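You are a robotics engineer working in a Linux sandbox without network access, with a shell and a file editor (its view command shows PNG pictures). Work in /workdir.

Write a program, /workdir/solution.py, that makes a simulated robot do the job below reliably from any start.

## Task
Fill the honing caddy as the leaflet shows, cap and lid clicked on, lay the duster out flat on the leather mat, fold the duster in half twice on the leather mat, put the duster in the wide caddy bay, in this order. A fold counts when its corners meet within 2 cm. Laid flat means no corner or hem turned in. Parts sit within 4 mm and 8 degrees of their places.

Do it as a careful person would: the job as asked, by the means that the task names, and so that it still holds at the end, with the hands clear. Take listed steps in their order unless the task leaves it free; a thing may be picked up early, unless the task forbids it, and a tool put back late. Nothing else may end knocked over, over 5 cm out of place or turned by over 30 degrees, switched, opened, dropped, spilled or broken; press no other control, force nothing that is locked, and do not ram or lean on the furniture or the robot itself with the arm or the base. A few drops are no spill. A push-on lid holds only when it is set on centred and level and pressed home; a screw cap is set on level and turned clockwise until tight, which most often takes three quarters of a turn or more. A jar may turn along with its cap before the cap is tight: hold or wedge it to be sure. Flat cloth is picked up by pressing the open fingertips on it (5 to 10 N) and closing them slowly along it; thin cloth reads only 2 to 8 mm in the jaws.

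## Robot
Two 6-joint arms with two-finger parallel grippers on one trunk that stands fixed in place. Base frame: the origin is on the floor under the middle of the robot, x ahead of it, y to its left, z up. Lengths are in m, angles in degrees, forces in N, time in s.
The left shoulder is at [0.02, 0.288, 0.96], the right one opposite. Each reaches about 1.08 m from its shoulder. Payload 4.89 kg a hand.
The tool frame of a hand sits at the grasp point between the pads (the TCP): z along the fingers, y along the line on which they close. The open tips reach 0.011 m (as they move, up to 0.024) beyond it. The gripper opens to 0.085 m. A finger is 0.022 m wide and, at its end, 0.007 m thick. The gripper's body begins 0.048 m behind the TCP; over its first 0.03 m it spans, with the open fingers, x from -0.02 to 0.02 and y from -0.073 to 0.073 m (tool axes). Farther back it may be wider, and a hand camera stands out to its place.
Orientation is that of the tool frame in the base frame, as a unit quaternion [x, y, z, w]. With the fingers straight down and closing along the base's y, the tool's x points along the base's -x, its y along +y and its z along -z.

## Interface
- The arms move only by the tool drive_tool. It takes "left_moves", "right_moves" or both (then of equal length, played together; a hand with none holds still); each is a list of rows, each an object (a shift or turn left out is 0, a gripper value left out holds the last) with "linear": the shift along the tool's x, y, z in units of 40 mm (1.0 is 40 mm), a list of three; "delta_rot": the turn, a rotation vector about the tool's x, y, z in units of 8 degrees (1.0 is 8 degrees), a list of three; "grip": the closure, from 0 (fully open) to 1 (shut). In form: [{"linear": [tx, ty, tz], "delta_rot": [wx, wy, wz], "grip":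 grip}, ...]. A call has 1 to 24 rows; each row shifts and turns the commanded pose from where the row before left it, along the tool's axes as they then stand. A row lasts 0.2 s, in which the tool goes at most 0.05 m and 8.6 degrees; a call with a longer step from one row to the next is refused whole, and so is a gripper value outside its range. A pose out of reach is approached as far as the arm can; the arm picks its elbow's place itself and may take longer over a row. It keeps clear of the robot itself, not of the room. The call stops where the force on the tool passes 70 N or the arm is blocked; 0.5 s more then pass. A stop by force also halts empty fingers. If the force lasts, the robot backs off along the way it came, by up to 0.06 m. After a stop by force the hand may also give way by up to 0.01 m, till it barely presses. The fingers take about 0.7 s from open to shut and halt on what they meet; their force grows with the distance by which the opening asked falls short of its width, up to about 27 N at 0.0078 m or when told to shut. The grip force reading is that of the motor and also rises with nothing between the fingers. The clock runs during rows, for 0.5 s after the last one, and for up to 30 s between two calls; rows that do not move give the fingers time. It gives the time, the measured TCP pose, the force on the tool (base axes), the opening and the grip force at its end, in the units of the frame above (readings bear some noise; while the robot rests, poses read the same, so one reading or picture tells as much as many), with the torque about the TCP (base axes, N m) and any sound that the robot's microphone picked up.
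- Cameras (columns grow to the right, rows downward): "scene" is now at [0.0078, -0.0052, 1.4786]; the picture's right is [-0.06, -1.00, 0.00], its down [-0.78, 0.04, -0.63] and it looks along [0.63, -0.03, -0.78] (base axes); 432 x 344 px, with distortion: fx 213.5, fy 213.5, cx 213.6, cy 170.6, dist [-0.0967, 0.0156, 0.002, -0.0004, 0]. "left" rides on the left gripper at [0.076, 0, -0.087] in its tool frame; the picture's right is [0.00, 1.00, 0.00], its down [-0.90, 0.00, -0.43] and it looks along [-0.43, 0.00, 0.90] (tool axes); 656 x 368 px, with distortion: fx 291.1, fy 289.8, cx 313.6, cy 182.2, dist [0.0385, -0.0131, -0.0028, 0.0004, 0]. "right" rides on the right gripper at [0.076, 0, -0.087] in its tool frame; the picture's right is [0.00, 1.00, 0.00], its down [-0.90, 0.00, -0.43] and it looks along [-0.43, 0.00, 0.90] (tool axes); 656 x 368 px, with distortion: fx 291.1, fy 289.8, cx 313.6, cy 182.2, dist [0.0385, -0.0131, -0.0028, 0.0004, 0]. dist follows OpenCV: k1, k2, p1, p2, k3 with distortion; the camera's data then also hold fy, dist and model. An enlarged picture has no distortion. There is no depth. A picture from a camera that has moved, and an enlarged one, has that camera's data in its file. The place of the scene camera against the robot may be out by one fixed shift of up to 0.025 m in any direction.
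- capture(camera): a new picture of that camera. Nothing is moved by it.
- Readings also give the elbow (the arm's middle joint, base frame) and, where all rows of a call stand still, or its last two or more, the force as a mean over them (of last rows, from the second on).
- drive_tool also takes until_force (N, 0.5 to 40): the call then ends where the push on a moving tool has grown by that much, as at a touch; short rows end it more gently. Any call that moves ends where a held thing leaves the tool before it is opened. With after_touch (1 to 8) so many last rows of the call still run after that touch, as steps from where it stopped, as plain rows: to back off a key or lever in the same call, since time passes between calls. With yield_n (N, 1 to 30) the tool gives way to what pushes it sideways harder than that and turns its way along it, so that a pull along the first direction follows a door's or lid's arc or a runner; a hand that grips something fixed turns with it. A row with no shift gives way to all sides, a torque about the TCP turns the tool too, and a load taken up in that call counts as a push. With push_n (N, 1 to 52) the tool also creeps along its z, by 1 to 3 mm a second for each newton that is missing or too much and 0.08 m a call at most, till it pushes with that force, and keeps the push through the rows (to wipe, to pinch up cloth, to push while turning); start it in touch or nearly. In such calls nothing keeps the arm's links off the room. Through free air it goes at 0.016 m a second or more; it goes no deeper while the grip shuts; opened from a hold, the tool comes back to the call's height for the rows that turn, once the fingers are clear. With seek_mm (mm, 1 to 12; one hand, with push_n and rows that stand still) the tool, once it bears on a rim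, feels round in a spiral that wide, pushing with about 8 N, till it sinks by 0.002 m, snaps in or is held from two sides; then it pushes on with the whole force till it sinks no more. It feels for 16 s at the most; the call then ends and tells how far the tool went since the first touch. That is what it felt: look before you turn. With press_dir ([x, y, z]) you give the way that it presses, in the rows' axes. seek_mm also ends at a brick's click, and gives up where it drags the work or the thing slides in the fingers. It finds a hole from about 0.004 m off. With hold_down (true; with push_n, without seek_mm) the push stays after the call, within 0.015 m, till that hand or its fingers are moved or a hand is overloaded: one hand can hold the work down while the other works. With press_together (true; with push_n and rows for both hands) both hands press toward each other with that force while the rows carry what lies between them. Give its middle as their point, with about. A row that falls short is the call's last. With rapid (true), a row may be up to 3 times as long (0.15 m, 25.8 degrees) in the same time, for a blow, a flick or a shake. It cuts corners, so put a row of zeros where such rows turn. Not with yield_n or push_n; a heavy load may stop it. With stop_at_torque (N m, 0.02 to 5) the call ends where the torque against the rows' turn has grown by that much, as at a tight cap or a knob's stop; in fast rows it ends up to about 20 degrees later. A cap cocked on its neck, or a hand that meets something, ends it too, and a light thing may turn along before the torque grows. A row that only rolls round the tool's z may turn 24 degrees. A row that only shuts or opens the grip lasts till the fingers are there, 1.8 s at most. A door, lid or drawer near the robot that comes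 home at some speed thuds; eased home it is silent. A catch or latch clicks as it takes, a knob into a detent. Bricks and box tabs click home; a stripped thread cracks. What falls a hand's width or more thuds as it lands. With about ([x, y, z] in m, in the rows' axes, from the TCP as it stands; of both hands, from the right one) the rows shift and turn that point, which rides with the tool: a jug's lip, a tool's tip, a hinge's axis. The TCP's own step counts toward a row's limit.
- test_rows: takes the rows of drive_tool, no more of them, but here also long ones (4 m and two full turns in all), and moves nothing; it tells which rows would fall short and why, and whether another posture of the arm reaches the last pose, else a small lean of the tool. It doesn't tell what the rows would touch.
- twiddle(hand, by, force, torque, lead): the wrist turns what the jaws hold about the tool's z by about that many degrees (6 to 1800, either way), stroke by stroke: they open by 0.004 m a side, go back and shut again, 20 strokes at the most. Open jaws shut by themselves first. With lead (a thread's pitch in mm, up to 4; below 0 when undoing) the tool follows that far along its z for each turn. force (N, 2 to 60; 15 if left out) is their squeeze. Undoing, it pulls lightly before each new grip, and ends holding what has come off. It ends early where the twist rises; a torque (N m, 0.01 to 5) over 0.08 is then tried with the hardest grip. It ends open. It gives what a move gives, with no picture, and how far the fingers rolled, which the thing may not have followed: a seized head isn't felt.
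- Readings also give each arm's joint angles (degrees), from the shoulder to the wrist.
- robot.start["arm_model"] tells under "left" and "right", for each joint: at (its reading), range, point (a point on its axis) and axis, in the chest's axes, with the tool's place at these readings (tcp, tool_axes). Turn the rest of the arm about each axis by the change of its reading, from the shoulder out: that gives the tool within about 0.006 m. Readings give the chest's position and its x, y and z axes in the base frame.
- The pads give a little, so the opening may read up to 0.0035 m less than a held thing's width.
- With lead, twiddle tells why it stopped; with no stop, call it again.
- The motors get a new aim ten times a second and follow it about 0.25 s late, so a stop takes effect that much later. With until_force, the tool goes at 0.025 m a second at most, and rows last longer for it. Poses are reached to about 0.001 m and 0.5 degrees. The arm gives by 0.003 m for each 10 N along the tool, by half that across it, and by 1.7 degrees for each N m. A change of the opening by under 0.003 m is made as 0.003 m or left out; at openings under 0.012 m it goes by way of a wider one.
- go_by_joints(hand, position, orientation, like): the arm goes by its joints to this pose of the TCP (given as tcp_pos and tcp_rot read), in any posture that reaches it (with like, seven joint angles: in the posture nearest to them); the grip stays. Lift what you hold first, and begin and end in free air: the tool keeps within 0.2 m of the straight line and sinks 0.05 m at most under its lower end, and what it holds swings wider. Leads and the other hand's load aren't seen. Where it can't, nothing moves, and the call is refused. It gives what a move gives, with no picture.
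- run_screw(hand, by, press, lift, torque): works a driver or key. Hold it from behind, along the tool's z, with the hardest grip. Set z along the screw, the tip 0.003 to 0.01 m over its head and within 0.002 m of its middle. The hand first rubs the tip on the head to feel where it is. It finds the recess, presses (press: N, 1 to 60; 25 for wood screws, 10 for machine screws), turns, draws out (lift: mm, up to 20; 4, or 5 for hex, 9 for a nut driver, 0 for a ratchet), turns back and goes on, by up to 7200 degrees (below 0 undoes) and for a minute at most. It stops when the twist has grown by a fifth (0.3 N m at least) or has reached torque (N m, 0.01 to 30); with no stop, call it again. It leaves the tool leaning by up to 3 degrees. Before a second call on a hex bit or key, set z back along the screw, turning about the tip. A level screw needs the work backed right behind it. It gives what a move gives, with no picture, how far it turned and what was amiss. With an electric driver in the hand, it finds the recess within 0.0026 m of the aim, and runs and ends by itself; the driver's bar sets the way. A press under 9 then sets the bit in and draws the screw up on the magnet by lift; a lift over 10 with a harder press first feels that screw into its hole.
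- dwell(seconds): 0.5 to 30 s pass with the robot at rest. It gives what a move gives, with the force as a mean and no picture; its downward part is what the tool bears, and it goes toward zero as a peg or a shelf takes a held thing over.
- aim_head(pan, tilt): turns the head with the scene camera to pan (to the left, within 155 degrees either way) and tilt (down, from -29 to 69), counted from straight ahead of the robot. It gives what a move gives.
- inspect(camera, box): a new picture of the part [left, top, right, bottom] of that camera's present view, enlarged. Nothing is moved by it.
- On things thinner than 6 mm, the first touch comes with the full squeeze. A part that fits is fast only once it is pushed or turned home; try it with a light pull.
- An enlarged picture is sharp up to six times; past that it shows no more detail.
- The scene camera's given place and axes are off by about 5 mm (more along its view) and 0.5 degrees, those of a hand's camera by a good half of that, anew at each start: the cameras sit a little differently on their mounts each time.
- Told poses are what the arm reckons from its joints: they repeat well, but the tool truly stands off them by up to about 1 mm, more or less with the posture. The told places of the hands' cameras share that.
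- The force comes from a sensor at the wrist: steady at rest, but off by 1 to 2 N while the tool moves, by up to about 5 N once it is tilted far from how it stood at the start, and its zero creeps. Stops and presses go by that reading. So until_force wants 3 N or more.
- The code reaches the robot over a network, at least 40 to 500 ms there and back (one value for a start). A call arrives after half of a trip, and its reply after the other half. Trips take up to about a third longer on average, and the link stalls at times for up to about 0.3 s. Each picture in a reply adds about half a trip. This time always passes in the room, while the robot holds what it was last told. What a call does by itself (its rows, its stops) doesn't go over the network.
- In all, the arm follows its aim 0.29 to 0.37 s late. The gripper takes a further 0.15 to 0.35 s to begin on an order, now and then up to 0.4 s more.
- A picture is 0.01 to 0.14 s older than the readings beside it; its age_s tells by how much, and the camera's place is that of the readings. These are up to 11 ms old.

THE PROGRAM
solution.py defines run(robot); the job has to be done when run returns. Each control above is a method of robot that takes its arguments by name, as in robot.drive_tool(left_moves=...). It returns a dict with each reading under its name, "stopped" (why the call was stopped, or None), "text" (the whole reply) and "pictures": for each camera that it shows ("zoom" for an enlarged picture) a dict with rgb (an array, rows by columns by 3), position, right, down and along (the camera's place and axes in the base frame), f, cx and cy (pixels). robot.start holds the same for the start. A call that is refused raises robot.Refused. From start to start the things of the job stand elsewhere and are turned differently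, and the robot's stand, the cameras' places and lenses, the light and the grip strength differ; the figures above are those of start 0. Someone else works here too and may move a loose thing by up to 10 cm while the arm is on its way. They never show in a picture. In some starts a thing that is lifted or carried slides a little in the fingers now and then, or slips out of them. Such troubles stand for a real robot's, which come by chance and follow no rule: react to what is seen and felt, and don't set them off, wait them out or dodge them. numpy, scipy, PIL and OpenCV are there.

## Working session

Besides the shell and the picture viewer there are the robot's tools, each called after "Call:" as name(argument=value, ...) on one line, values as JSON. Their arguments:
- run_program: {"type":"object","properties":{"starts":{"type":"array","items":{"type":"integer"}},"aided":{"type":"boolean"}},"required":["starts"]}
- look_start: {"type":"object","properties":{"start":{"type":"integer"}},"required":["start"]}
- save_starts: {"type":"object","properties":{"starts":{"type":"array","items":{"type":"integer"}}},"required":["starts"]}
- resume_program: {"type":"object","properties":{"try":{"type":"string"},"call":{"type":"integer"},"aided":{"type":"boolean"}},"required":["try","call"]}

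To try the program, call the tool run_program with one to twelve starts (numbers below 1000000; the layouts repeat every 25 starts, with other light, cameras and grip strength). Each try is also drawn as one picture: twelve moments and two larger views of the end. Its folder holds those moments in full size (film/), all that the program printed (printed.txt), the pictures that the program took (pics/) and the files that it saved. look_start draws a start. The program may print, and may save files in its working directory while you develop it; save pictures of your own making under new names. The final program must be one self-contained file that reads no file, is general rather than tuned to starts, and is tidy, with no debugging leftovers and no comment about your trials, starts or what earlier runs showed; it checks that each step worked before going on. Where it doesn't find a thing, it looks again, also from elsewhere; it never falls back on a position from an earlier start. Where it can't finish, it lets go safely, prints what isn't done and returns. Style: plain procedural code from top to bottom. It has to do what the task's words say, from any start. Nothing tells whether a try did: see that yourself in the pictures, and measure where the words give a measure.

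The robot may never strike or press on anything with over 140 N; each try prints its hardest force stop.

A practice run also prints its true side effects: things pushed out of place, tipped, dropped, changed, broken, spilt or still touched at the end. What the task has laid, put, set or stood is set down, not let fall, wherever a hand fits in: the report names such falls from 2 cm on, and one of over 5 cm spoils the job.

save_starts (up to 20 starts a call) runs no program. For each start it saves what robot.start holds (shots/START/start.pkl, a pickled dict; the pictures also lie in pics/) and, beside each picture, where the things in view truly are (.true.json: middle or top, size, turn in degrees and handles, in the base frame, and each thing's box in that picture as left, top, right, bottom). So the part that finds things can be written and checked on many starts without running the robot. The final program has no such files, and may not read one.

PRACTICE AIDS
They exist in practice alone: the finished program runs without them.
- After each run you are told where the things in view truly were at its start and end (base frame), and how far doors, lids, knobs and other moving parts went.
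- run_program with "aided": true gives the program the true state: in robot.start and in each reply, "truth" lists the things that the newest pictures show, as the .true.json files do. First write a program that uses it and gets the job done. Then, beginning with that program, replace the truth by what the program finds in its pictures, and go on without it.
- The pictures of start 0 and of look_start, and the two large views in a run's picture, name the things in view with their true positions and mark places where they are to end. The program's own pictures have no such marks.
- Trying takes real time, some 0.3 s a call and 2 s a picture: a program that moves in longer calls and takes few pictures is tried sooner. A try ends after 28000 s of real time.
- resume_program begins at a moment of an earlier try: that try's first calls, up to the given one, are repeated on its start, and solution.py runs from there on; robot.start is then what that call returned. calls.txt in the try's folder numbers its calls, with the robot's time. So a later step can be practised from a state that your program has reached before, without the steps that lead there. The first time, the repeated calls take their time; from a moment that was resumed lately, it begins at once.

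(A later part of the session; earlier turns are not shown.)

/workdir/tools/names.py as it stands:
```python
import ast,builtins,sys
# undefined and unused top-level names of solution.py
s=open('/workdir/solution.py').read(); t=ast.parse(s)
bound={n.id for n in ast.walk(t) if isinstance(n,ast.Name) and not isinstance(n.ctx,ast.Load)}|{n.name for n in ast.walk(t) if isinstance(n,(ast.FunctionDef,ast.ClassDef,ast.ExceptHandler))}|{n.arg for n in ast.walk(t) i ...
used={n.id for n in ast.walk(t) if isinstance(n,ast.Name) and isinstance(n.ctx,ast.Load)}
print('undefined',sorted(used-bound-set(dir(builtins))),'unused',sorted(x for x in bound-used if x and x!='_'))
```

```bash
cd /workdir; cat dev/hook.py dev/clothlib.py dev/full.py; cat tools/build.sh
```

```text
# ---- development hooks
import pickle, time, sys, traceback
np.set_printoptions(suppress=True, precision=1, linewidth=200)
_t0 = time.time(); _depth = [0]; _R = []
def log(*a):
    with open('log.txt', 'a') as f: print('#%d' % (_R[0].n if _R else 0), ' ' * _depth[0] + ' '.join(str(x) for x in a), file=f)
def mm(v): return (np.array(v) * 1000).round(1)
class Spy:
    def __init__(self, robot):
        self.r = robot; self.start = robot.start; self.Refused = robot.Refused; self.truth = {}; self.n = 0; self.see(robot.start); _R[:] = [self]
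        if len(self.start.get('pictures') or {}) < 3:
            self.start = dict(robot.dwell(seconds=0.5)); self.start['pictures'] = {c: robot.capture(camera=c)['pictures'][c] for c in ('scene', 'left', 'right')}
    def see(self, reply):
        for t in reply.get('truth') or []: self.truth[t['name']] = t
    def __getattr__(self, name):
        def call(**k):
            self.n += 1
            r = getattr(self.r, name)(**k); self.see(r)
            extra = [l for l in r['text'].split('\n') if l and not l.startswith(('time', 'left_', 'right_', 'chest', 'head', 'left joints', 'right joints', 'taken')) and 'times; it has' not in l]
            extra = ' | '.join(extra).replace("the force on the tool changed by as much as was asked; the commanded pose now lies on the row's line, as far along as the tool got", 'touch').replace('; the commanded pose is now the measured one', '')[:250]
            if name != 'inspect':
                hs = [h for h in ('left', 'right') if h + '_moves' in k]
                log('.', r.get('time'), {a: b for a, b in k.items() if 'moves' not in a and b}, *['%s%d %s F%s g%.1f/%.1f' % (h[0], len(k[h + '_moves']), mm(r[h + '_tcp_pos']), np.array(r[h + '_contact_force']), 1000 * r[h + '_finger_gap'], r[h + '_grasp_force']) for h in hs], ('!! ' + extra) if extra else '')
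            return r
        return call
_look = look
def look(job, camera, points=None, margin=1.1):
    v = _look(job, camera, points, margin)
    r = job['robot']; v['n'] = r.n
    with open('views.pkl', 'ab') as f:
        pickle.dump(dict({k: x for k, x in v.items() if k in ('camera', 'f', 'centre', 'told', 'pose', 'hands', 'n', 'paint')}, truth=dict(r.truth), by=[sys._getframe(k).f_code.co_name for k in (1, 2)],
                         job={k: (dict(x) if isinstance(x, dict) else x) for k, x in job.items() if k not in ('robot', 'now', 'heard')}, now={k: x for k, x in job['now'].items() if k not in ('pictures', 'truth', 'arm_model')}), f)
    return v
def traced(name, show=None):
    if name not in globals(): return
    f = globals()[name]
    def g(*a, **k):
        if show is None: log('>', name, *[x for x in a if isinstance(x, str)])
        _depth[0] += 1; t = time.process_time()
        try: r = f(*a, **k)
        finally: _depth[0] -= 1
        try: log('<', name, show(r, *a, **k) if show else (r if isinstance(r, (bool, np.bool_, str, type(None))) else 'ok'), '(%.0fs cpu)' % (time.process_time() - t) if time.process_time() - t > 2 else '')
        except Exception as e: log('< show failed', name, repr(e))
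        return r
    globals()[name] = g
def _tl(T): j = solve_arm('right', T, 0); return '%d/b%d/r%d' % (np.degrees(np.arccos(-T[2, 2].clip(-1, 1))) + .5, j[2], j[5])
def _d(A, B): return '%s %s' % (mm(B[:3, 3] - A[:3, 3]), A[:3, :3] @ turn_between(A, B))
for _n in ('seat_part', 'take', 'insert', 'press_on', 'set_down', 'swing_caddy', 'fetch_early', 'survey', 'find_bench', 'get_to_know', 'find_caddy', 'put_aside', 'check_seat', 'check_caddy', 'lay_out', 'fold', 'stow', 'spread'): traced(_n)
traced('plan_step', lambda r, *a: r[0] and '%s cost %.1f %s -> %s' % (r[1], r[0]['cost'], _tl(r[0]['from'] @ r[0]['grasp']), _tl(r[0]['to'] @ r[0]['grasp'])))
_NAMES = {'brush': 'brass wire brush', 'bottle': 'honing oil bottle', 'pot': 'polishing paste pot', 'cap': 'nozzle cap', 'lid': 'paste pot lid', 'caddy': 'honing caddy', 'mat': 'leather mat'}
def _off(job, name, T):
    t = job['robot'].truth.get(_NAMES.get(name, name))
    return 'TRUE off %s tilt %s' % (mm(t['centre'] - apply(T, SHAPES[name]['middle'])), t['tilt']) if t else ''
traced('held_as_seen', lambda r, job, view, name, held: _d(held, r) + _off(job, name, tcp(job, 'right') @ held))
_has = held_as_seen
def held_as_seen(job, view, name, held):
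    with open('held.pkl', 'ab') as f: pickle.dump((view['n'], name, held), f)
    return _has(job, view, name, held)
traced('caddy_by_dots', lambda r, job, view, c, *a: '%d dots %s' % (r[1], _d(c @ pose(DOTS.mean(0)), r[0] @ pose(DOTS.mean(0)))))
traced('calibrate', lambda r, *a: '%s z %.1f' % (_d(np.eye(4), r[0]), r[1][2, 3] * 1000))
traced('find_parts', lambda r, job, *a: 'missing %s' % [n for n in SEATS if n not in job['things']])
_fit = fit
def fit(job, views, name, T, *a, **k):
    r = _fit(job, views, name, T, *a, **k); by = sys._getframe(1).f_code.co_name
    if by not in ('search', 'find_parts'): log('fit', by, name, _d(T, r[0]), 'match %.2f seen %.2f' % r[1:])
    return r
_travel = travel
def travel(*a, **k):
    r = _travel(*a, **k)
    if not r: log('!! travel failed', a[1], mm(a[2][:3, 3]))
    return r
_run = run
def run(robot):
    robot = Spy(robot)
    try: (globals().get('experiment') or _run)(robot)
    except Exception: print(traceback.format_exc()[-700:]); log(traceback.format_exc())
    print('calls', robot.n, 'real', round(time.time() - _t0), 'cpu', round(time.process_time()))

U, V = np.eye(3)[:2]
def own(job): return apply(inverse(job['bench']), job['robot'].truth['duster']['own_corners'])
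def state(job, tag=''):
    if 'duster' not in job['robot'].truth: return log('CLOTH', tag)
    d = job['robot'].truth['duster']; c = own(job)
    log('CLOTH', tag, str(mm(c).round().astype(int).tolist()).replace(' ', ''), 'sides', mm(norm(c - np.roll(c, -1, 0))).round().astype(int), d['lies_open'], 'top', mm(d['top_z'] - .743), 'real', round(time.time() - _t0))
def jaws(job, hand): return look(job, hand, apply(tcp(job, hand), box_corners((0, 0, .03), (.02, .09, .05))))
def resumed(robot):
    job = new_job(robot); job.update(pickle.loads(SNAP)); return job
def after(name, then):
    f = globals()[name]
    def g(*a, **k):
        r = f(*a, **k); then(r, *a); return r
    globals()[name] = g
def before(name, first):
    f = globals()[name]
    def g(*a, **k):
        first(*a); return f(*a, **k)
    globals()[name] = g
def pairs(job):
    if 'duster' not in job['robot'].truth: return ''
    c = own(job); return 'XY %s 3D %d' % (mm([norm((c[a] - c[b])[:2]) for a, b in ((0, 1), (1, 2), (2, 3), (3, 0), (0, 2), (1, 3))]).round().astype(int), 1000 * spatial.distance.pdist(c).max())
after('see_cloth', lambda r, job, *a: (state(job, 'seen'), log('SEEN', 'area %.2f %s' % (share_shown(r), ' '.join('%d/%d' % (1000 * h['length'], 1000 * h['fault']) for h in hems_of(r))) if r else 'NOT SEEN', pairs(job))))
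after('clamp', lambda r, job, poses, *a: log('PINCH', 'ok' if r else 0.0, *['%s%.1f/%.0fN' % (h[0], 1000 * gap(job, h), job['now'][h + '_grasp_force']) for h in poses]))
after('plan_lay', lambda r, job, *a: log('PLAN', r and ('%+d' % r['toward'], r['drop'], {h: mm(fingertips(job, p[0])).round().tolist() for h, p in r['paths'].items()})))
after('plan_pull', lambda r, job, *a: log('DRAW', r and ('-v', '+u', '+v', '-u', 'S%d:' % (1000 * norm(r[1]['left'][0][:3, 3] - r[1]['right'][0][:3, 3])))[r[0]] + '%d' % (1000 * norm(r[1]['left'][0][:3, 3] - r[1]['left'][-1][:3, 3]))))
before('unpinch', lambda job, *a: (jaws(job, 'right'), state(job, 'down')))
for _n in ('lay', 'fold_once', 'fold_again', 'fetch_back', 'roll_up'): traced(_n)
def _chk(name, f): return lambda job, cloth: f(job, cloth) and not log('STAGE', name)
STAGES[:] = [(n, globals()[m.__name__], _chk(n, c), h) for n, m, c, h in STAGES]
_fill = fill_caddy
def fill_caddy(job):
    r = _CADDY and _fill(job); log('CADDY', r, 'real', round(time.time() - _t0)); return True
_CAP = 2400; _CADDY = False
_flatten = STAGES[0][1]
def flatten(job, cloth):
    global TIME_ALLOWED
    if time.time() - _t0 > _CAP: TIME_ALLOWED = 0; return log('CAP')
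    _flatten(job, cloth)
STAGES[0] = (STAGES[0][0], flatten, *STAGES[0][2:])
_trail = trail
def trail(job, paths, step=.02):
    by = sys._getframe(1).f_code.co_name
    if by == 'fold_once': jaws(job, 'left'); jaws(job, 'right')
    if by != 'stow': return _trail(job, paths, step)
    for tag, part in (('held', slice(0, 4)), ('hangs', slice(4, 7)), ('half', slice(7, None))):
        jaws(job, 'right'); state(job, tag)
        if not _trail(job, {'right': paths['right'][part]}, step): return False
    return True
_tend = tend_duster
def tend_duster(job):
    while True:
        done = _tend(job); log('TENDED', done)
        if done < 4 or time.time() - _t0 > _CAP: return done
#!/bin/bash
# build.sh [dev files...] ; no args = clean
cd /workdir; cat src/*.py "$@" > solution.py; python -c "
import ast;exec(compile(open('solution.py').read(),'s','exec'),{})"; python tools/names.py
```

```bash
cd /workdir; cat src/a_kin.py src/b_move.py
```

```text
import functools
import itertools

import cv2
import numpy as np
from scipy import ndimage, optimize, spatial
from scipy.spatial.transform import Rotation

UP = np.array([0.0, 0.0, 1.0])
MIRROR = np.diag([1.0, -1.0, 1.0, 1.0])


# ---------------------------------------------------------------- geometry

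def unit(v):
    v = np.asarray(v, float)
    return v / np.maximum(np.linalg.norm(v, axis=-1, keepdims=True), 1e-12)


def norm(v):
    return np.linalg.norm(v, axis=-1)


def wrap(degrees, period=360.0):
    return (degrees + period / 2) % period - period / 2


def heading(degrees):
    return np.array([np.cos(np.radians(degrees)), np.sin(np.radians(degrees)), 0.0])


def bearing(v):
    return float(np.degrees(np.arctan2(v[1], v[0])))


def pose(place=(0, 0, 0), axes=np.eye(3)):
    T = np.eye(4)
    T[:3, :3], T[:3, 3] = axes, place
    return T


def turn(axis, degrees):
    return Rotation.from_rotvec(unit(axis) * np.radians(degrees)).as_matrix()


def inverse(T):
    return pose(-T[:3, :3].T @ T[:3, 3], T[:3, :3].T)


def apply(T, points):
    return np.asarray(points, float) @ T[:3, :3].T + T[:3, 3]


def shifted(T, by):
    return pose(T[:3, 3] + by, T[:3, :3])


def turn_between(A, B):
    """The rotation vector, in degrees and in A's axes, that takes pose A to pose B."""
    return np.degrees(Rotation.from_matrix(A[:3, :3].T @ B[:3, :3]).as_rotvec())


def blend(A, B, share):
    spin = Rotation.from_rotvec(np.radians(turn_between(A, B)) * share).as_matrix()
    return pose(A[:3, 3] + share * (B[:3, 3] - A[:3, 3]), A[:3, :3] @ spin)


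def tool_axes(z, x):
    """Tool axes with the fingers along z and the camera on the side nearest to x."""
    z = unit(z)
    y = unit(np.cross(z, x))
    return np.column_stack([np.cross(y, z), y, z])


# ---------------------------------------------------------------- the arms

ARM_BASE = np.array([0.06, -0.42, 0.96])
UPPER_ARM, FOREARM, WRIST_SIDE, WRIST_LINK, HAND_LENGTH = 0.425, 0.392, 0.134, 0.1, 0.242
JOINT_LOW = np.array([-170, -95, 5, -66, 15, -172])
JOINT_HIGH = np.array([170, 112, 160, 270, 165, 172])


def solve_arm(hand, T, spare=3.0):
    """The six joint angles for a tool pose, or None where it is out of reach."""
    if hand == "left":
        T = MIRROR @ T @ MIRROR
    z = T[:3, 2]
    wrist = T[:3, 3] - HAND_LENGTH * z - ARM_BASE
    span = np.hypot(wrist[0], wrist[1])
    if span < WRIST_SIDE + 0.05:
        return None
    pan = np.arctan2(wrist[1], wrist[0]) - np.arcsin(WRIST_SIDE / span)
    out, side = np.array([np.cos(pan), np.sin(pan), 0]), np.array([-np.sin(pan), np.cos(pan), 0])
    pitch = np.arctan2(-z @ out, -z[2])
    link = np.cos(pitch) * out - np.sin(pitch) * UP
    knuckle = wrist - WRIST_LINK * link
    a, b = knuckle @ out, knuckle[2]
    cosine = (a * a + b * b - UPPER_ARM ** 2 - FOREARM ** 2) / (2 * UPPER_ARM * FOREARM)
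    if abs(cosine) > 1:
        return None
    bend = np.arccos(cosine)
    lift = np.arctan2(a, b) - np.arctan2(FOREARM * np.sin(bend), UPPER_ARM + FOREARM * cosine)
    roll = np.arctan2(link @ T[:3, 1], -link @ T[:3, 0])
    joints = np.degrees([pan, lift, bend, lift + bend - pitch, np.arccos(np.clip(z @ side, -1, 1)), roll])
    if np.any(joints < JOINT_LOW + spare) or np.any(joints > JOINT_HIGH - spare):
        return None
    return joints


def place_arm(hand, joints):
    """The tool pose for six joint angles, and balls (x, y, z, radius) that fill the arm's links."""
    pan, lift, bend, nod, swing, roll = np.radians(joints)
    out, side = np.array([np.cos(pan), np.sin(pan), 0]), np.array([-np.sin(pan), np.cos(pan), 0])
    pitch = lift + bend - nod
    link, below = np.cos(pitch) * out - np.sin(pitch) * UP, -np.sin(pitch) * out - np.cos(pitch) * UP
    elbow = UPPER_ARM * (np.sin(lift) * out + np.cos(lift) * UP)
    cuff = elbow + FOREARM * (np.sin(lift + bend) * out + np.cos(lift + bend) * UP)
    knuckle = cuff + WRIST_SIDE * side
    wrist = knuckle + WRIST_LINK * link
    z = np.cos(swing) * side + np.sin(swing) * below
    across = np.sin(swing) * side - np.cos(swing) * below
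    x, y = np.sin(roll) * across - np.cos(roll) * link, np.cos(roll) * across + np.sin(roll) * link
    T = pose(ARM_BASE + wrist + HAND_LENGTH * z, np.column_stack([x, y, z]))
    links = [(elbow + 0.16 * side, elbow, 0.07, 3), (elbow, cuff, 0.05, 8), (cuff - 0.025 * side, knuckle, 0.05, 6),
             (knuckle - 0.025 * link, wrist, 0.05, 5), (wrist - 0.025 * z, wrist + 0.07 * z, 0.048, 4)]
    balls = np.vstack([np.column_stack([ARM_BASE + a + np.arange(n)[:, None] / (n - 1) * (b - a), np.full(n, radius)])
                       for a, b, radius, n in links])
    if hand == "left":
        return MIRROR @ T @ MIRROR, balls * [1, -1, 1, 1]
    return T, balls


def tip_reach(opening):
    """How far the fingertips stand beyond the TCP at this opening."""
    return np.sqrt(0.0571 ** 2 - (opening / 2 - 0.0054) ** 2) - 0.0327


@functools.lru_cache(maxsize=None)
def gripper_balls(opening):
    """Balls (x, y, z, radius) that outline the gripper and its camera, in the tool frame."""
    half, tip = 500 * opening, 1000 * tip_reach(opening)
    finger = [(x, half + y, tip - z, 0) for x in (-11, -4, 4, 11) for y in (0.5, 7) for z in (0.5, 9, 18, 27, 36)]
    finger += [(x, half + 12.5, tip - z, 0) for x in (-7, 0, 7) for z in (8, 17, 26, 35)]
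    joint, heel, crank = (half + 7, tip - 43), (half + 25, tip - 50), (55 + half / 5, -64 - half / 2)
    for a, b, width, n in ((joint, heel, 9, 3), (joint, (13, -77), 13, 6), (heel, crank, 8, 6)):
        finger += [(x, y, z, 6.5) for y, z in np.linspace(a, b, n) for x in (-width, 0, width)]
    body = [(0, y, z, 16) for y, z in ((-12, -63), (12, -63), (-26, -80), (0, -80), (26, -80), (-44, -78), (44, -78))]
    body += [(0, 0, -122, 40), (0, 0, -148, 40), (81, 0, -99, 21), (54, 0, -113, 9)]
    return np.vstack([finger, np.array(finger) * [1, -1, 1, 1], body]) / 1000


def moved_balls(T, balls):
    return np.column_stack([apply(T, balls[:, :3]), balls[:, 3]])


def block(T, low, high, is_round=False):
    """A solid: the box between two corners in frame T, or the upright cylinder that fits into it."""
    low, high = np.array(low, float), np.array(high, float)
    return inverse(T @ pose((low + high) / 2)), (high - low) / 2, is_round


def stack_solids(solids):
    return tuple(np.array(column) for column in zip(*solids))


def distances(solids, points):
    """How far each point is from the nearest solid; below zero inside."""
    frames, halves, is_round = solids
    q = np.abs(points @ frames[:, :3, :3].transpose(0, 2, 1) + frames[:, None, :3, 3])
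    q[is_round, :, 0] = np.hypot(q[is_round, :, 0], q[is_round, :, 1])
    q[is_round, :, 1] = 0
    q -= halves[:, None]
    return (norm(np.maximum(q, 0)) + np.minimum(q.max(-1), 0)).min(0)


def distance_to(solids, balls):
    return float((distances(solids, balls[:, :3]) - balls[:, 3]).min())


def distance_between(balls, others):
    return float((spatial.distance.cdist(balls[:, :3], others[:, :3]) - balls[:, 3:] - others[:, 3]).min())


# ---------------------------------------------------------------- moving

def note(job, reply):
    job["now"] = reply
    job["heard"].append(reply["text"].lower())
    return reply


def tcp(job, hand):
    now = job["now"]
    return pose(now[hand + "_tcp_pos"], Rotation.from_quat(now[hand + "_tcp_rot"]).as_matrix())


def gap(job, hand):
    return job["now"][hand + "_finger_gap"]


def force(job, hand):
    return np.array(job["now"][hand + "_contact_force"])


def closure(opening):
    return float(np.clip(1 - opening / 0.085, 0, 1))


def row_between(A, B):
    return {"linear": (A[:3, :3].T @ (B[:3, 3] - A[:3, 3]) / 0.04).tolist(),
            "delta_rot": (turn_between(A, B) / 8).tolist()}


def drive(job, paths, step=0.04, spin=8.0, openings=None, rest=0, **options):
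    """Takes each hand through its list of poses in straight lines; tells why it stopped early."""
    last = {hand: tcp(job, hand) for hand in paths}
    rows = {hand: [] for hand in paths}
    for goals in zip(*paths.values()):
        goals = dict(zip(paths, goals))
        count = int(max(1, *(np.ceil(max(norm(T[:3, 3] - last[hand][:3, 3]) / step,
                                         norm(turn_between(last[hand], T)) / spin))
                             for hand, T in goals.items())))
        for hand, T in goals.items():
            stops = [blend(last[hand], T, k / count) for k in range(count + 1)]
            rows[hand] += [row_between(A, B) for A, B in zip(stops, stops[1:])]
        last = goals
    for hand in paths:
        rows[hand] += [{"linear": [0, 0, 0]} for _ in range(rest)]
        if openings and hand in openings:
            rows[hand][0]["grip"] = closure(openings[hand])
    for first in range(0, len(rows[hand]), 24):
        moves = {hand + "_moves": rows[hand][first:first + 24] for hand in paths}
        reply = note(job, job["robot"].drive_tool(**moves, **options))
        if reply["stopped"]:
            return reply["stopped"]
    return None


def rise(job, hands, by, **options):
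    return drive(job, {hand: [shifted(tcp(job, hand), by * UP)] for hand in hands}, **options)


def grip(job, hand, opening):
    note(job, job["robot"].drive_tool(**{hand + "_moves": [{"grip": closure(opening)}, {"linear": [0, 0, 0]}]}))
    return gap(job, hand)


def joints_of(job, hand):
    return np.delete(np.array(job["now"][hand + "_joint angles"], float), 2)


def other(hand):
    return "left" if hand == "right" else "right"


def arm_balls(hand, joints, opening):
    T, links = place_arm(hand, joints)
    return np.vstack([links, moved_balls(T, gripper_balls(round(opening, 3)))])


def sweep(stops):
    """Joint angles in small steps through a list of postures."""
    legs = [np.linspace(a, b, 2 + int(np.max(np.abs(b - a) / [2.5, 2.5, 5, 6, 6, 8])))[1:] for a, b in zip(stops, stops[1:])]
    return np.vstack(legs)


def find_route(job, hand, goal, opening, solids, load=None):
    """Tool poses that lead to the goal clear of the room, the things and the other arm, or None."""
    here, there = joints_of(job, hand), solve_arm(hand, goal, spare=0)
    if there is None:
        return None
    mate = arm_balls(other(hand), joints_of(job, other(hand)), gap(job, other(hand)))
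    mate = mate[mate[:, 3] > 0.005]

    def room(joints):
        balls = arm_balls(hand, joints, opening)
        if load is not None:
            balls = np.vstack([balls, moved_balls(place_arm(hand, joints)[0], load)])
        return min(distance_to(solids, balls), distance_between(balls[::2], mate) - 0.01)

    lifts = np.multiply.outer(sorted(itertools.product((0, 3, 7, 13, 21), repeat=2), key=sum), [0, -1.3, 0.6, -0.7, 0, 0])
    swerves = np.random.default_rng(0).normal(0, (8, 8, 10, 15, 10, 25), (80, 2, 6)) * np.linspace(0.2, 1.5, 80)[:, None, None]
    ends = min(room(here), room(there))
    best, best_path = min(0.002, ends - 0.002), None
    for first, last in lifts if load is not None else [*lifts, *swerves + np.outer((0.2, -0.2), there - here)]:
        path = sweep([here, here + first, there + last, there])
        if np.any(path < JOINT_LOW - 3) or np.any(path > JOINT_HIGH + 3):
            continue
        least = np.inf
        for joints in path[np.argsort(np.arange(len(path)) % 4, kind="stable")]:
            least = min(least, room(joints))
            if least <= best:
                break
        if least > best:
            best, best_path = least, path
        if best > min(0.02, ends - 0.002) and best_path is not None:
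            break
    if best_path is None:
        return None
    return [place_arm(hand, joints)[0] for joints in best_path[:-1]] + [goal]


def thinned(start, path, step, spin):
    """The path redrawn as poses that lie one full row apart."""
    path = [start] + path
    lengths = [max(norm(B[:3, 3] - A[:3, 3]) / step, norm(turn_between(A, B)) / spin, 1e-6) for A, B in zip(path, path[1:])]
    marks = np.concatenate([[0], np.cumsum(lengths)])
    places = np.interp(np.linspace(0, marks[-1], int(marks[-1]) + 2)[1:-1], marks, np.arange(len(path)))
    return [blend(path[int(k)], path[int(k) + 1], k % 1) for k in places] + [path[-1]]


def travel(job, hand, goal, opening=None, load=None, ignore=(), rest=1):
    """Takes a hand through free air to the goal; tells whether it got there."""
    width = gap(job, hand) if opening is None else opening
    path = find_route(job, hand, goal, width, obstacles(job, ignore), load)
    if path is None:
        return False
    pace = 1.0 if load is not None else 1.8
    path = thinned(tcp(job, hand), path, 0.046 * pace, 8.0 * pace)
    drive(job, {hand: path}, step=0.049 * pace, spin=8.5 * pace, rest=rest, rapid=pace > 1,
          openings=None if opening is None else {hand: opening})
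    return norm(tcp(job, hand)[:3, 3] - goal[:3, 3]) < 0.008 and norm(turn_between(tcp(job, hand), goal)) < 4
```

```bash
cd /workdir; cat tools/ed.py tools/cl.py tools/f2.py tools/f1.py; python tools/cl.py 056
```

```text
def sub(f,a,b):
    f='/workdir/'+f; s=open(f).read(); assert s.count(a)==1,(f,a,s.count(a)); open(f,'w').write(s.replace(a,b))
def between(f,a,b,new):
    f='/workdir/'+f; s=open(f).read(); i=s.index(a); j=s.index(b,i) if b else len(s); open(f,'w').write(s[:i]+new+s[j:])
import sys,re,glob
# cl.py RUN [-v] : one line per start with the cloth's actions and results
for f in sorted(glob.glob('/workdir/runs/%s*/log.txt'%sys.argv[1])):
    out=[]
    for l in open(f):
        n=l.split()[0] if l.strip() else ''
        if 'CADDY' in l: out.append(l.split('CADDY')[1].strip())
        elif 'PLAN' in l: out.append('L'+(l.split("'")[1] if "'" in l else 'None'))
        elif 'DRAW' in l and 'None' not in l: out.append('D'+l.split()[-1])
        elif 'STAGE' in l: out.append('*'+l.split()[-1].upper()+n+' '+last)
        elif 'SEEN' in l:
            last=re.sub(' +',' ',l.split('SEEN ')[1].strip()[5:]); w=last.split()
            out.append('(%s %s)'%(n,last) if out and out[-1][0]=='>' else '(%s)'%(' '.join([n]+w[:5]) if '-v' in sys.argv else w[0][1:] if w[0][0]=='0' else w[0]))
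        elif re.search('> (fold|stow|fetch_back)',l): out.append('>'+l.split()[-1])
        elif 'PINCH 0.0' in l or 'roll_up False' in l: out.append('miss')
        elif 'left the tool' in l and out and 'push_n' not in l: out.append('slip')
        elif 'Traceback' in l: out.append('CRASH')
    s=' '.join(out); s=re.sub(r'\([^()]*\) \*','*',s)
    print(f.split('/')[-2][9:],s)
import sys,re,glob,numpy as np
# corners (bottom .. top ply) after each fold/stow, relative to the bottom one
for run in sys.argv[1:]:
  for f in sorted(glob.glob('/workdir/runs/%s*/log.txt'%run)):
    c=None; act=None; order=None
    for l in open(f):
        m=re.search(r'> (fold_once|fold_again|stow|lay)',l)
        if m or 'DRAW' in l:
            act=m and m.group(1)
            if act=='fold_once':
                order=[np.argmax(c[:,:2]@w) for w in ((1,1),(-1,1),(-1,-1),(1,-1))]; print(f.split('/')[-2],l.split()[0])
        m=re.search(r'CLOTH (\w+) (\[\[\S+\]\])',l)
        if m:
            c=np.array(eval(m.group(2)))
            if order is not None and act in('fold_once','fold_again','stow'):
                d=c[order]
                if act=='fold_once':
                    if m.group(1)=='seen': print('   F1',*[str(x).replace(' ','').ljust(14) for x in ((d[1]-d[0]).tolist(),(d[2]-d[3]).tolist())])
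                elif m.group(1)!='down' or act=='stow': print('   '+act[:6].ljust(6),m.group(1).ljust(6),str(d[0].tolist()).replace(' ','').ljust(16),*[str(x).replace(' ','').ljust(14) for x in (d[1:]-d[0]).tolist()],'max',int(max(np.linalg.norm(a-b) for a in d for b in d)))
import sys,re,glob
for run in sys.argv[1:]:
  for f in sorted(glob.glob('/workdir/runs/%s*/log.txt'%run)):
    L=open(f).read().split('\n'); 
    for i,l in enumerate(L):
        if '> fold_once' in l:
            out=[f.split('/')[-2],l.split()[0]]
            for m in L[i:i+60]:
                if 'push_n' in m or ('rise' in m): out.append('/'.join(re.findall(r' g([\d.]+)',m)))
                if 'PINCH' in m: out.append(m.split('PINCH')[1])
                if 'left the tool' in m: out.append('slip')
                if 'SEEN' in m: out.append(m.split('SEEN')[1]); break
            print(' '.join(out))
110 False real 51 (.44) L+1 (.55) L-1 (.67) L+1 slip (.80) D-u92 (.97) D+u99 (1.00) D+v35 (1.00) DS292:13 (.98) D+v66 (.97) D-v58 (1.01) D+u20 (1.01) DS298:10 (1.00) DS296:7 *FLAT#215 1.01 246/8 246/3 243/7 241/8 XY [238 239 243 243 341 339] 3D 341 >fold_once slip (.88) D-u96 (1.01) D+u43 *FLAT#260 1.02 245/4 248/3 247/6 243/5 XY [240 244 244 245 343 345] 3D 344 >fold_once slip (.73) D-u138 (1.00) D+u71 *FLAT#311 1.03 247/4 248/3 248/8 243/5 XY [241 242 242 245 341 345] 3D 345 >fold_once slip (.84) D-u129 (1.02) D+u72 *FLAT#356 1.03 248/5 248/3 247/6 246/5 XY [244 241 243 246 344 345] 3D 345 >fold_once *ONCE#379 0.51 122/5 248/7 123/10 249/21 XY [ 6 242 2 247 248 241] 3D 247 >fold_again slip *TWICE#407 0.26 127/3 121/3 118/6 124/7 XY [ 9 12 2 8 10 10] 3D 12 >stow *BAY#431 0.26 125/3 128/11 117/6 127/13 XY [18 9 14 2 15 18] 3D 18 (.26) L-1 slip (.15) L+1 miss (.17)
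111 False real 51 (.41) L-1 (.72) D+u91 (.94) D+v74 (.99) D-v49 (1.02) D-u25 *FLAT#97 1.02 245/3 243/3 247/3 248/3 XY [244 242 243 245 347 342] 3D 347 >fold_once slip (.86) D-u101 (1.02) D+u69 *FLAT#141 1.04 247/5 247/3 249/3 249/5 XY [246 243 244 246 348 344] 3D 348 >fold_once *ONCE#166 0.52 123/3 251/4 123/4 246/2 XY [246 3 246 3 249 243] 3D 248 >fold_again slip *TWICE#195 0.26 124/3 124/5 124/4 122/2 XY [6 3 8 1 9 5] 3D 9 >stow (#221 0.27 124/5 136/17 132/12 120/6 XY [ 7 37 20 14 33 17] 3D 37) L+1 slip (.18) L-1 (.18) L-1 (.17) L-1 (.17) L-1 (.17) L-1 (.17) L-1 (.17) L-1 (.17) L-1 (.19) L-1 slip (.25) L-1 (.35)
112 False real 52 (.33) L+1 slip (.17) L+1 slip (.19) L-1 slip (.41) L+1 slip (.42) L-1 slip (.22) L+1 slip (.16) L-1 slip (.21) L-1 slip (.23) L-1 miss (.22) L+1 slip (.28)
113 False real 54 (.35) L-1 slip (.31) L+1 slip (.22) L+1 (.39) L+1 slip (.52) L-1 (.52) L+1 slip (.30) L+1 (.35) L-1 (.62) L-1 (.67) L+1 slip (.54)
114 False real 53 (.31) L+1 (.65) L+1 (.83) D-u109 (1.01) D+u74 *FLAT#107 1.03 247/2 247/4 249/5 245/6 XY [244 245 246 247 347 347] 3D 347 >fold_once slip (.90) D+u61 (1.03) D-u43 *FLAT#152 1.04 248/2 247/3 249/5 248/5 XY [245 245 246 247 347 348] 3D 348 >fold_once *ONCE#175 0.52 123/1 250/5 123/5 246/2 XY [244 2 248 1 246 245] 3D 247 >fold_again slip *TWICE#203 0.26 123/2 124/8 129/8 121/2 XY [8 2 7 3 8 7] 3D 8 >stow slip (.19) L-1 (.18) L-1 (.19) L-1 (.23) L-1 (.39) L+1 slip (.40) L-1 (.61)
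115 False real 53 (.44) L+1 slip (.38) L+1 slip (.26) L+1 (.44) L+1 slip (.40) L-1 slip (.35) L-1 slip (.23) L+1 slip (.27) L-1 slip (.24) L-1 (.37) L-1 slip (.29) L+1 slip (.28)
116 False real 54 (.38) L+1 (.68) L-1 slip (.41) L+1 slip (.27) L-1 (.34) L+1 slip (.23) L+1 slip (.29) L+1 slip (.24) L-1 (.30) L+1 (.81) D+v82 (.88) D-u90 (.95) D+u102 *FLAT#298 1.01 243/6 246/4 244/5 246/4 XY [243 236 242 245 345 337] 3D 345 >fold_once *ONCE#322 0.50 123/5 252/7 119/7 245/16 XY [ 5 241 3 243 245 240] 3D 244 >fold_again slip (.25) L+1 slip (.18) L+1 slip (.10)
117 False real 51 (.43) L-1 (.76) D+v96 (.84) D+v49 (.86) D+v3 (.86) L-1 (.91) D+u76 (1.02) D-u41 *FLAT#139 1.02 244/2 245/4 248/6 249/3 XY [246 243 243 247 347 344] 3D 347 >fold_once slip (.89) D-u92 (1.02) D+u54 *FLAT#187 1.04 246/4 248/4 248/5 250/4 XY [245 246 244 247 349 345] 3D 349 >fold_once *ONCE#211 0.52 123/3 249/4 123/3 248/2 XY [245 2 245 2 247 242] 3D 246 >fold_again slip slip slip *TWICE#240 0.26 125/3 125/5 124/4 122/2 XY [6 4 6 4 9 4] 3D 9 >stow slip slip *BAY#264 0.25 122/4 121/5 124/7 116/5 XY [ 3 6 24 29 6 30] 3D 29 (.25) L+1 (.18) L+1 (.18) L+1 (.18) L+1 (.18) L+1 (.18) L+1 (.18) L+1 (.18) L+1 (.18) L+1 (.18) L+1 (.18) L+1 (.18) L+1 (.18) L+1 (.18) L+1 (.18) L+1 (.18) L+1 (.18) L+1 (.18)
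118 False real 53 (.37) L+1 slip (.36) L+1 (.57) L+1 slip (.33) L-1 (.49) L+1 slip (.48) L-1 slip (.21) L+1 (.55) L-1 slip (.40) L-1 slip (.28) L-1 (.17) L-1 (.17) L-1 (.17) L-1 (.17) L-1 (.17) L-1 (.17) L-1 (.17) L+1 (.17)
119 False real 54 (.44) L+1 (.68) L-1 slip (.84) D+u84 (1.01) D+v9 *FLAT#102 1.02 240/5 247/3 247/8 250/7 XY [239 239 242 246 340 343] 3D 342 >fold_once *ONCE#129 0.52 123/6 249/6 122/5 248/4 XY [ 15 231 3 243 241 233] 3D 243 >fold_again slip slip *TWICE#158 0.26 120/3 123/10 128/7 126/11 XY [11 12 2 6 4 14] 3D 13 >stow slip slip *BAY#182 0.25 123/4 124/10 121/7 121/6 XY [ 5 12 9 0 9 5] 3D 12 (.26) L-1 (.22) L-1 slip (.23) L+1 slip (.31) L+1 slip (.19) L-1 (.35)
120 False real 51 (.40) L-1 (.88) D+u54 *FLAT#62 1.03 244/5 247/4 248/3 248/4 XY [247 245 242 248 350 343] 3D 350 >fold_once slip (.91) D-u88 (1.02) D+u37 *FLAT#110 1.04 245/3 248/5 249/4 249/3 XY [246 245 248 247 352 345] 3D 351 >fold_once *ONCE#134 0.52 122/2 253/5 124/5 248/3 XY [246 7 248 3 251 243] 3D 251 >fold_again *TWICE#163 0.27 125/4 127/6 125/4 123/4 XY [6 2 6 2 7 5] 3D 8 >stow (#186 0.27 123/8 141/13 127/10 121/5 XY [ 5 25 7 14 21 18] 3D 25) L+1 slip (.26) L-1 slip (.41) L+1 (.46) L-1 (.43) L-1 (.55) L-1 slip (.21) L-1 (.16)
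121 False real 53 (.36) L-1 (.40) L+1 (.66) L-1 slip (.26) L-1 (.26) L+1 (.29) L-1 slip (.29) L-1 slip (.33) L-1 slip (.25) L+1 slip (.15) L-1 (.22) L+1 slip (.25)
```

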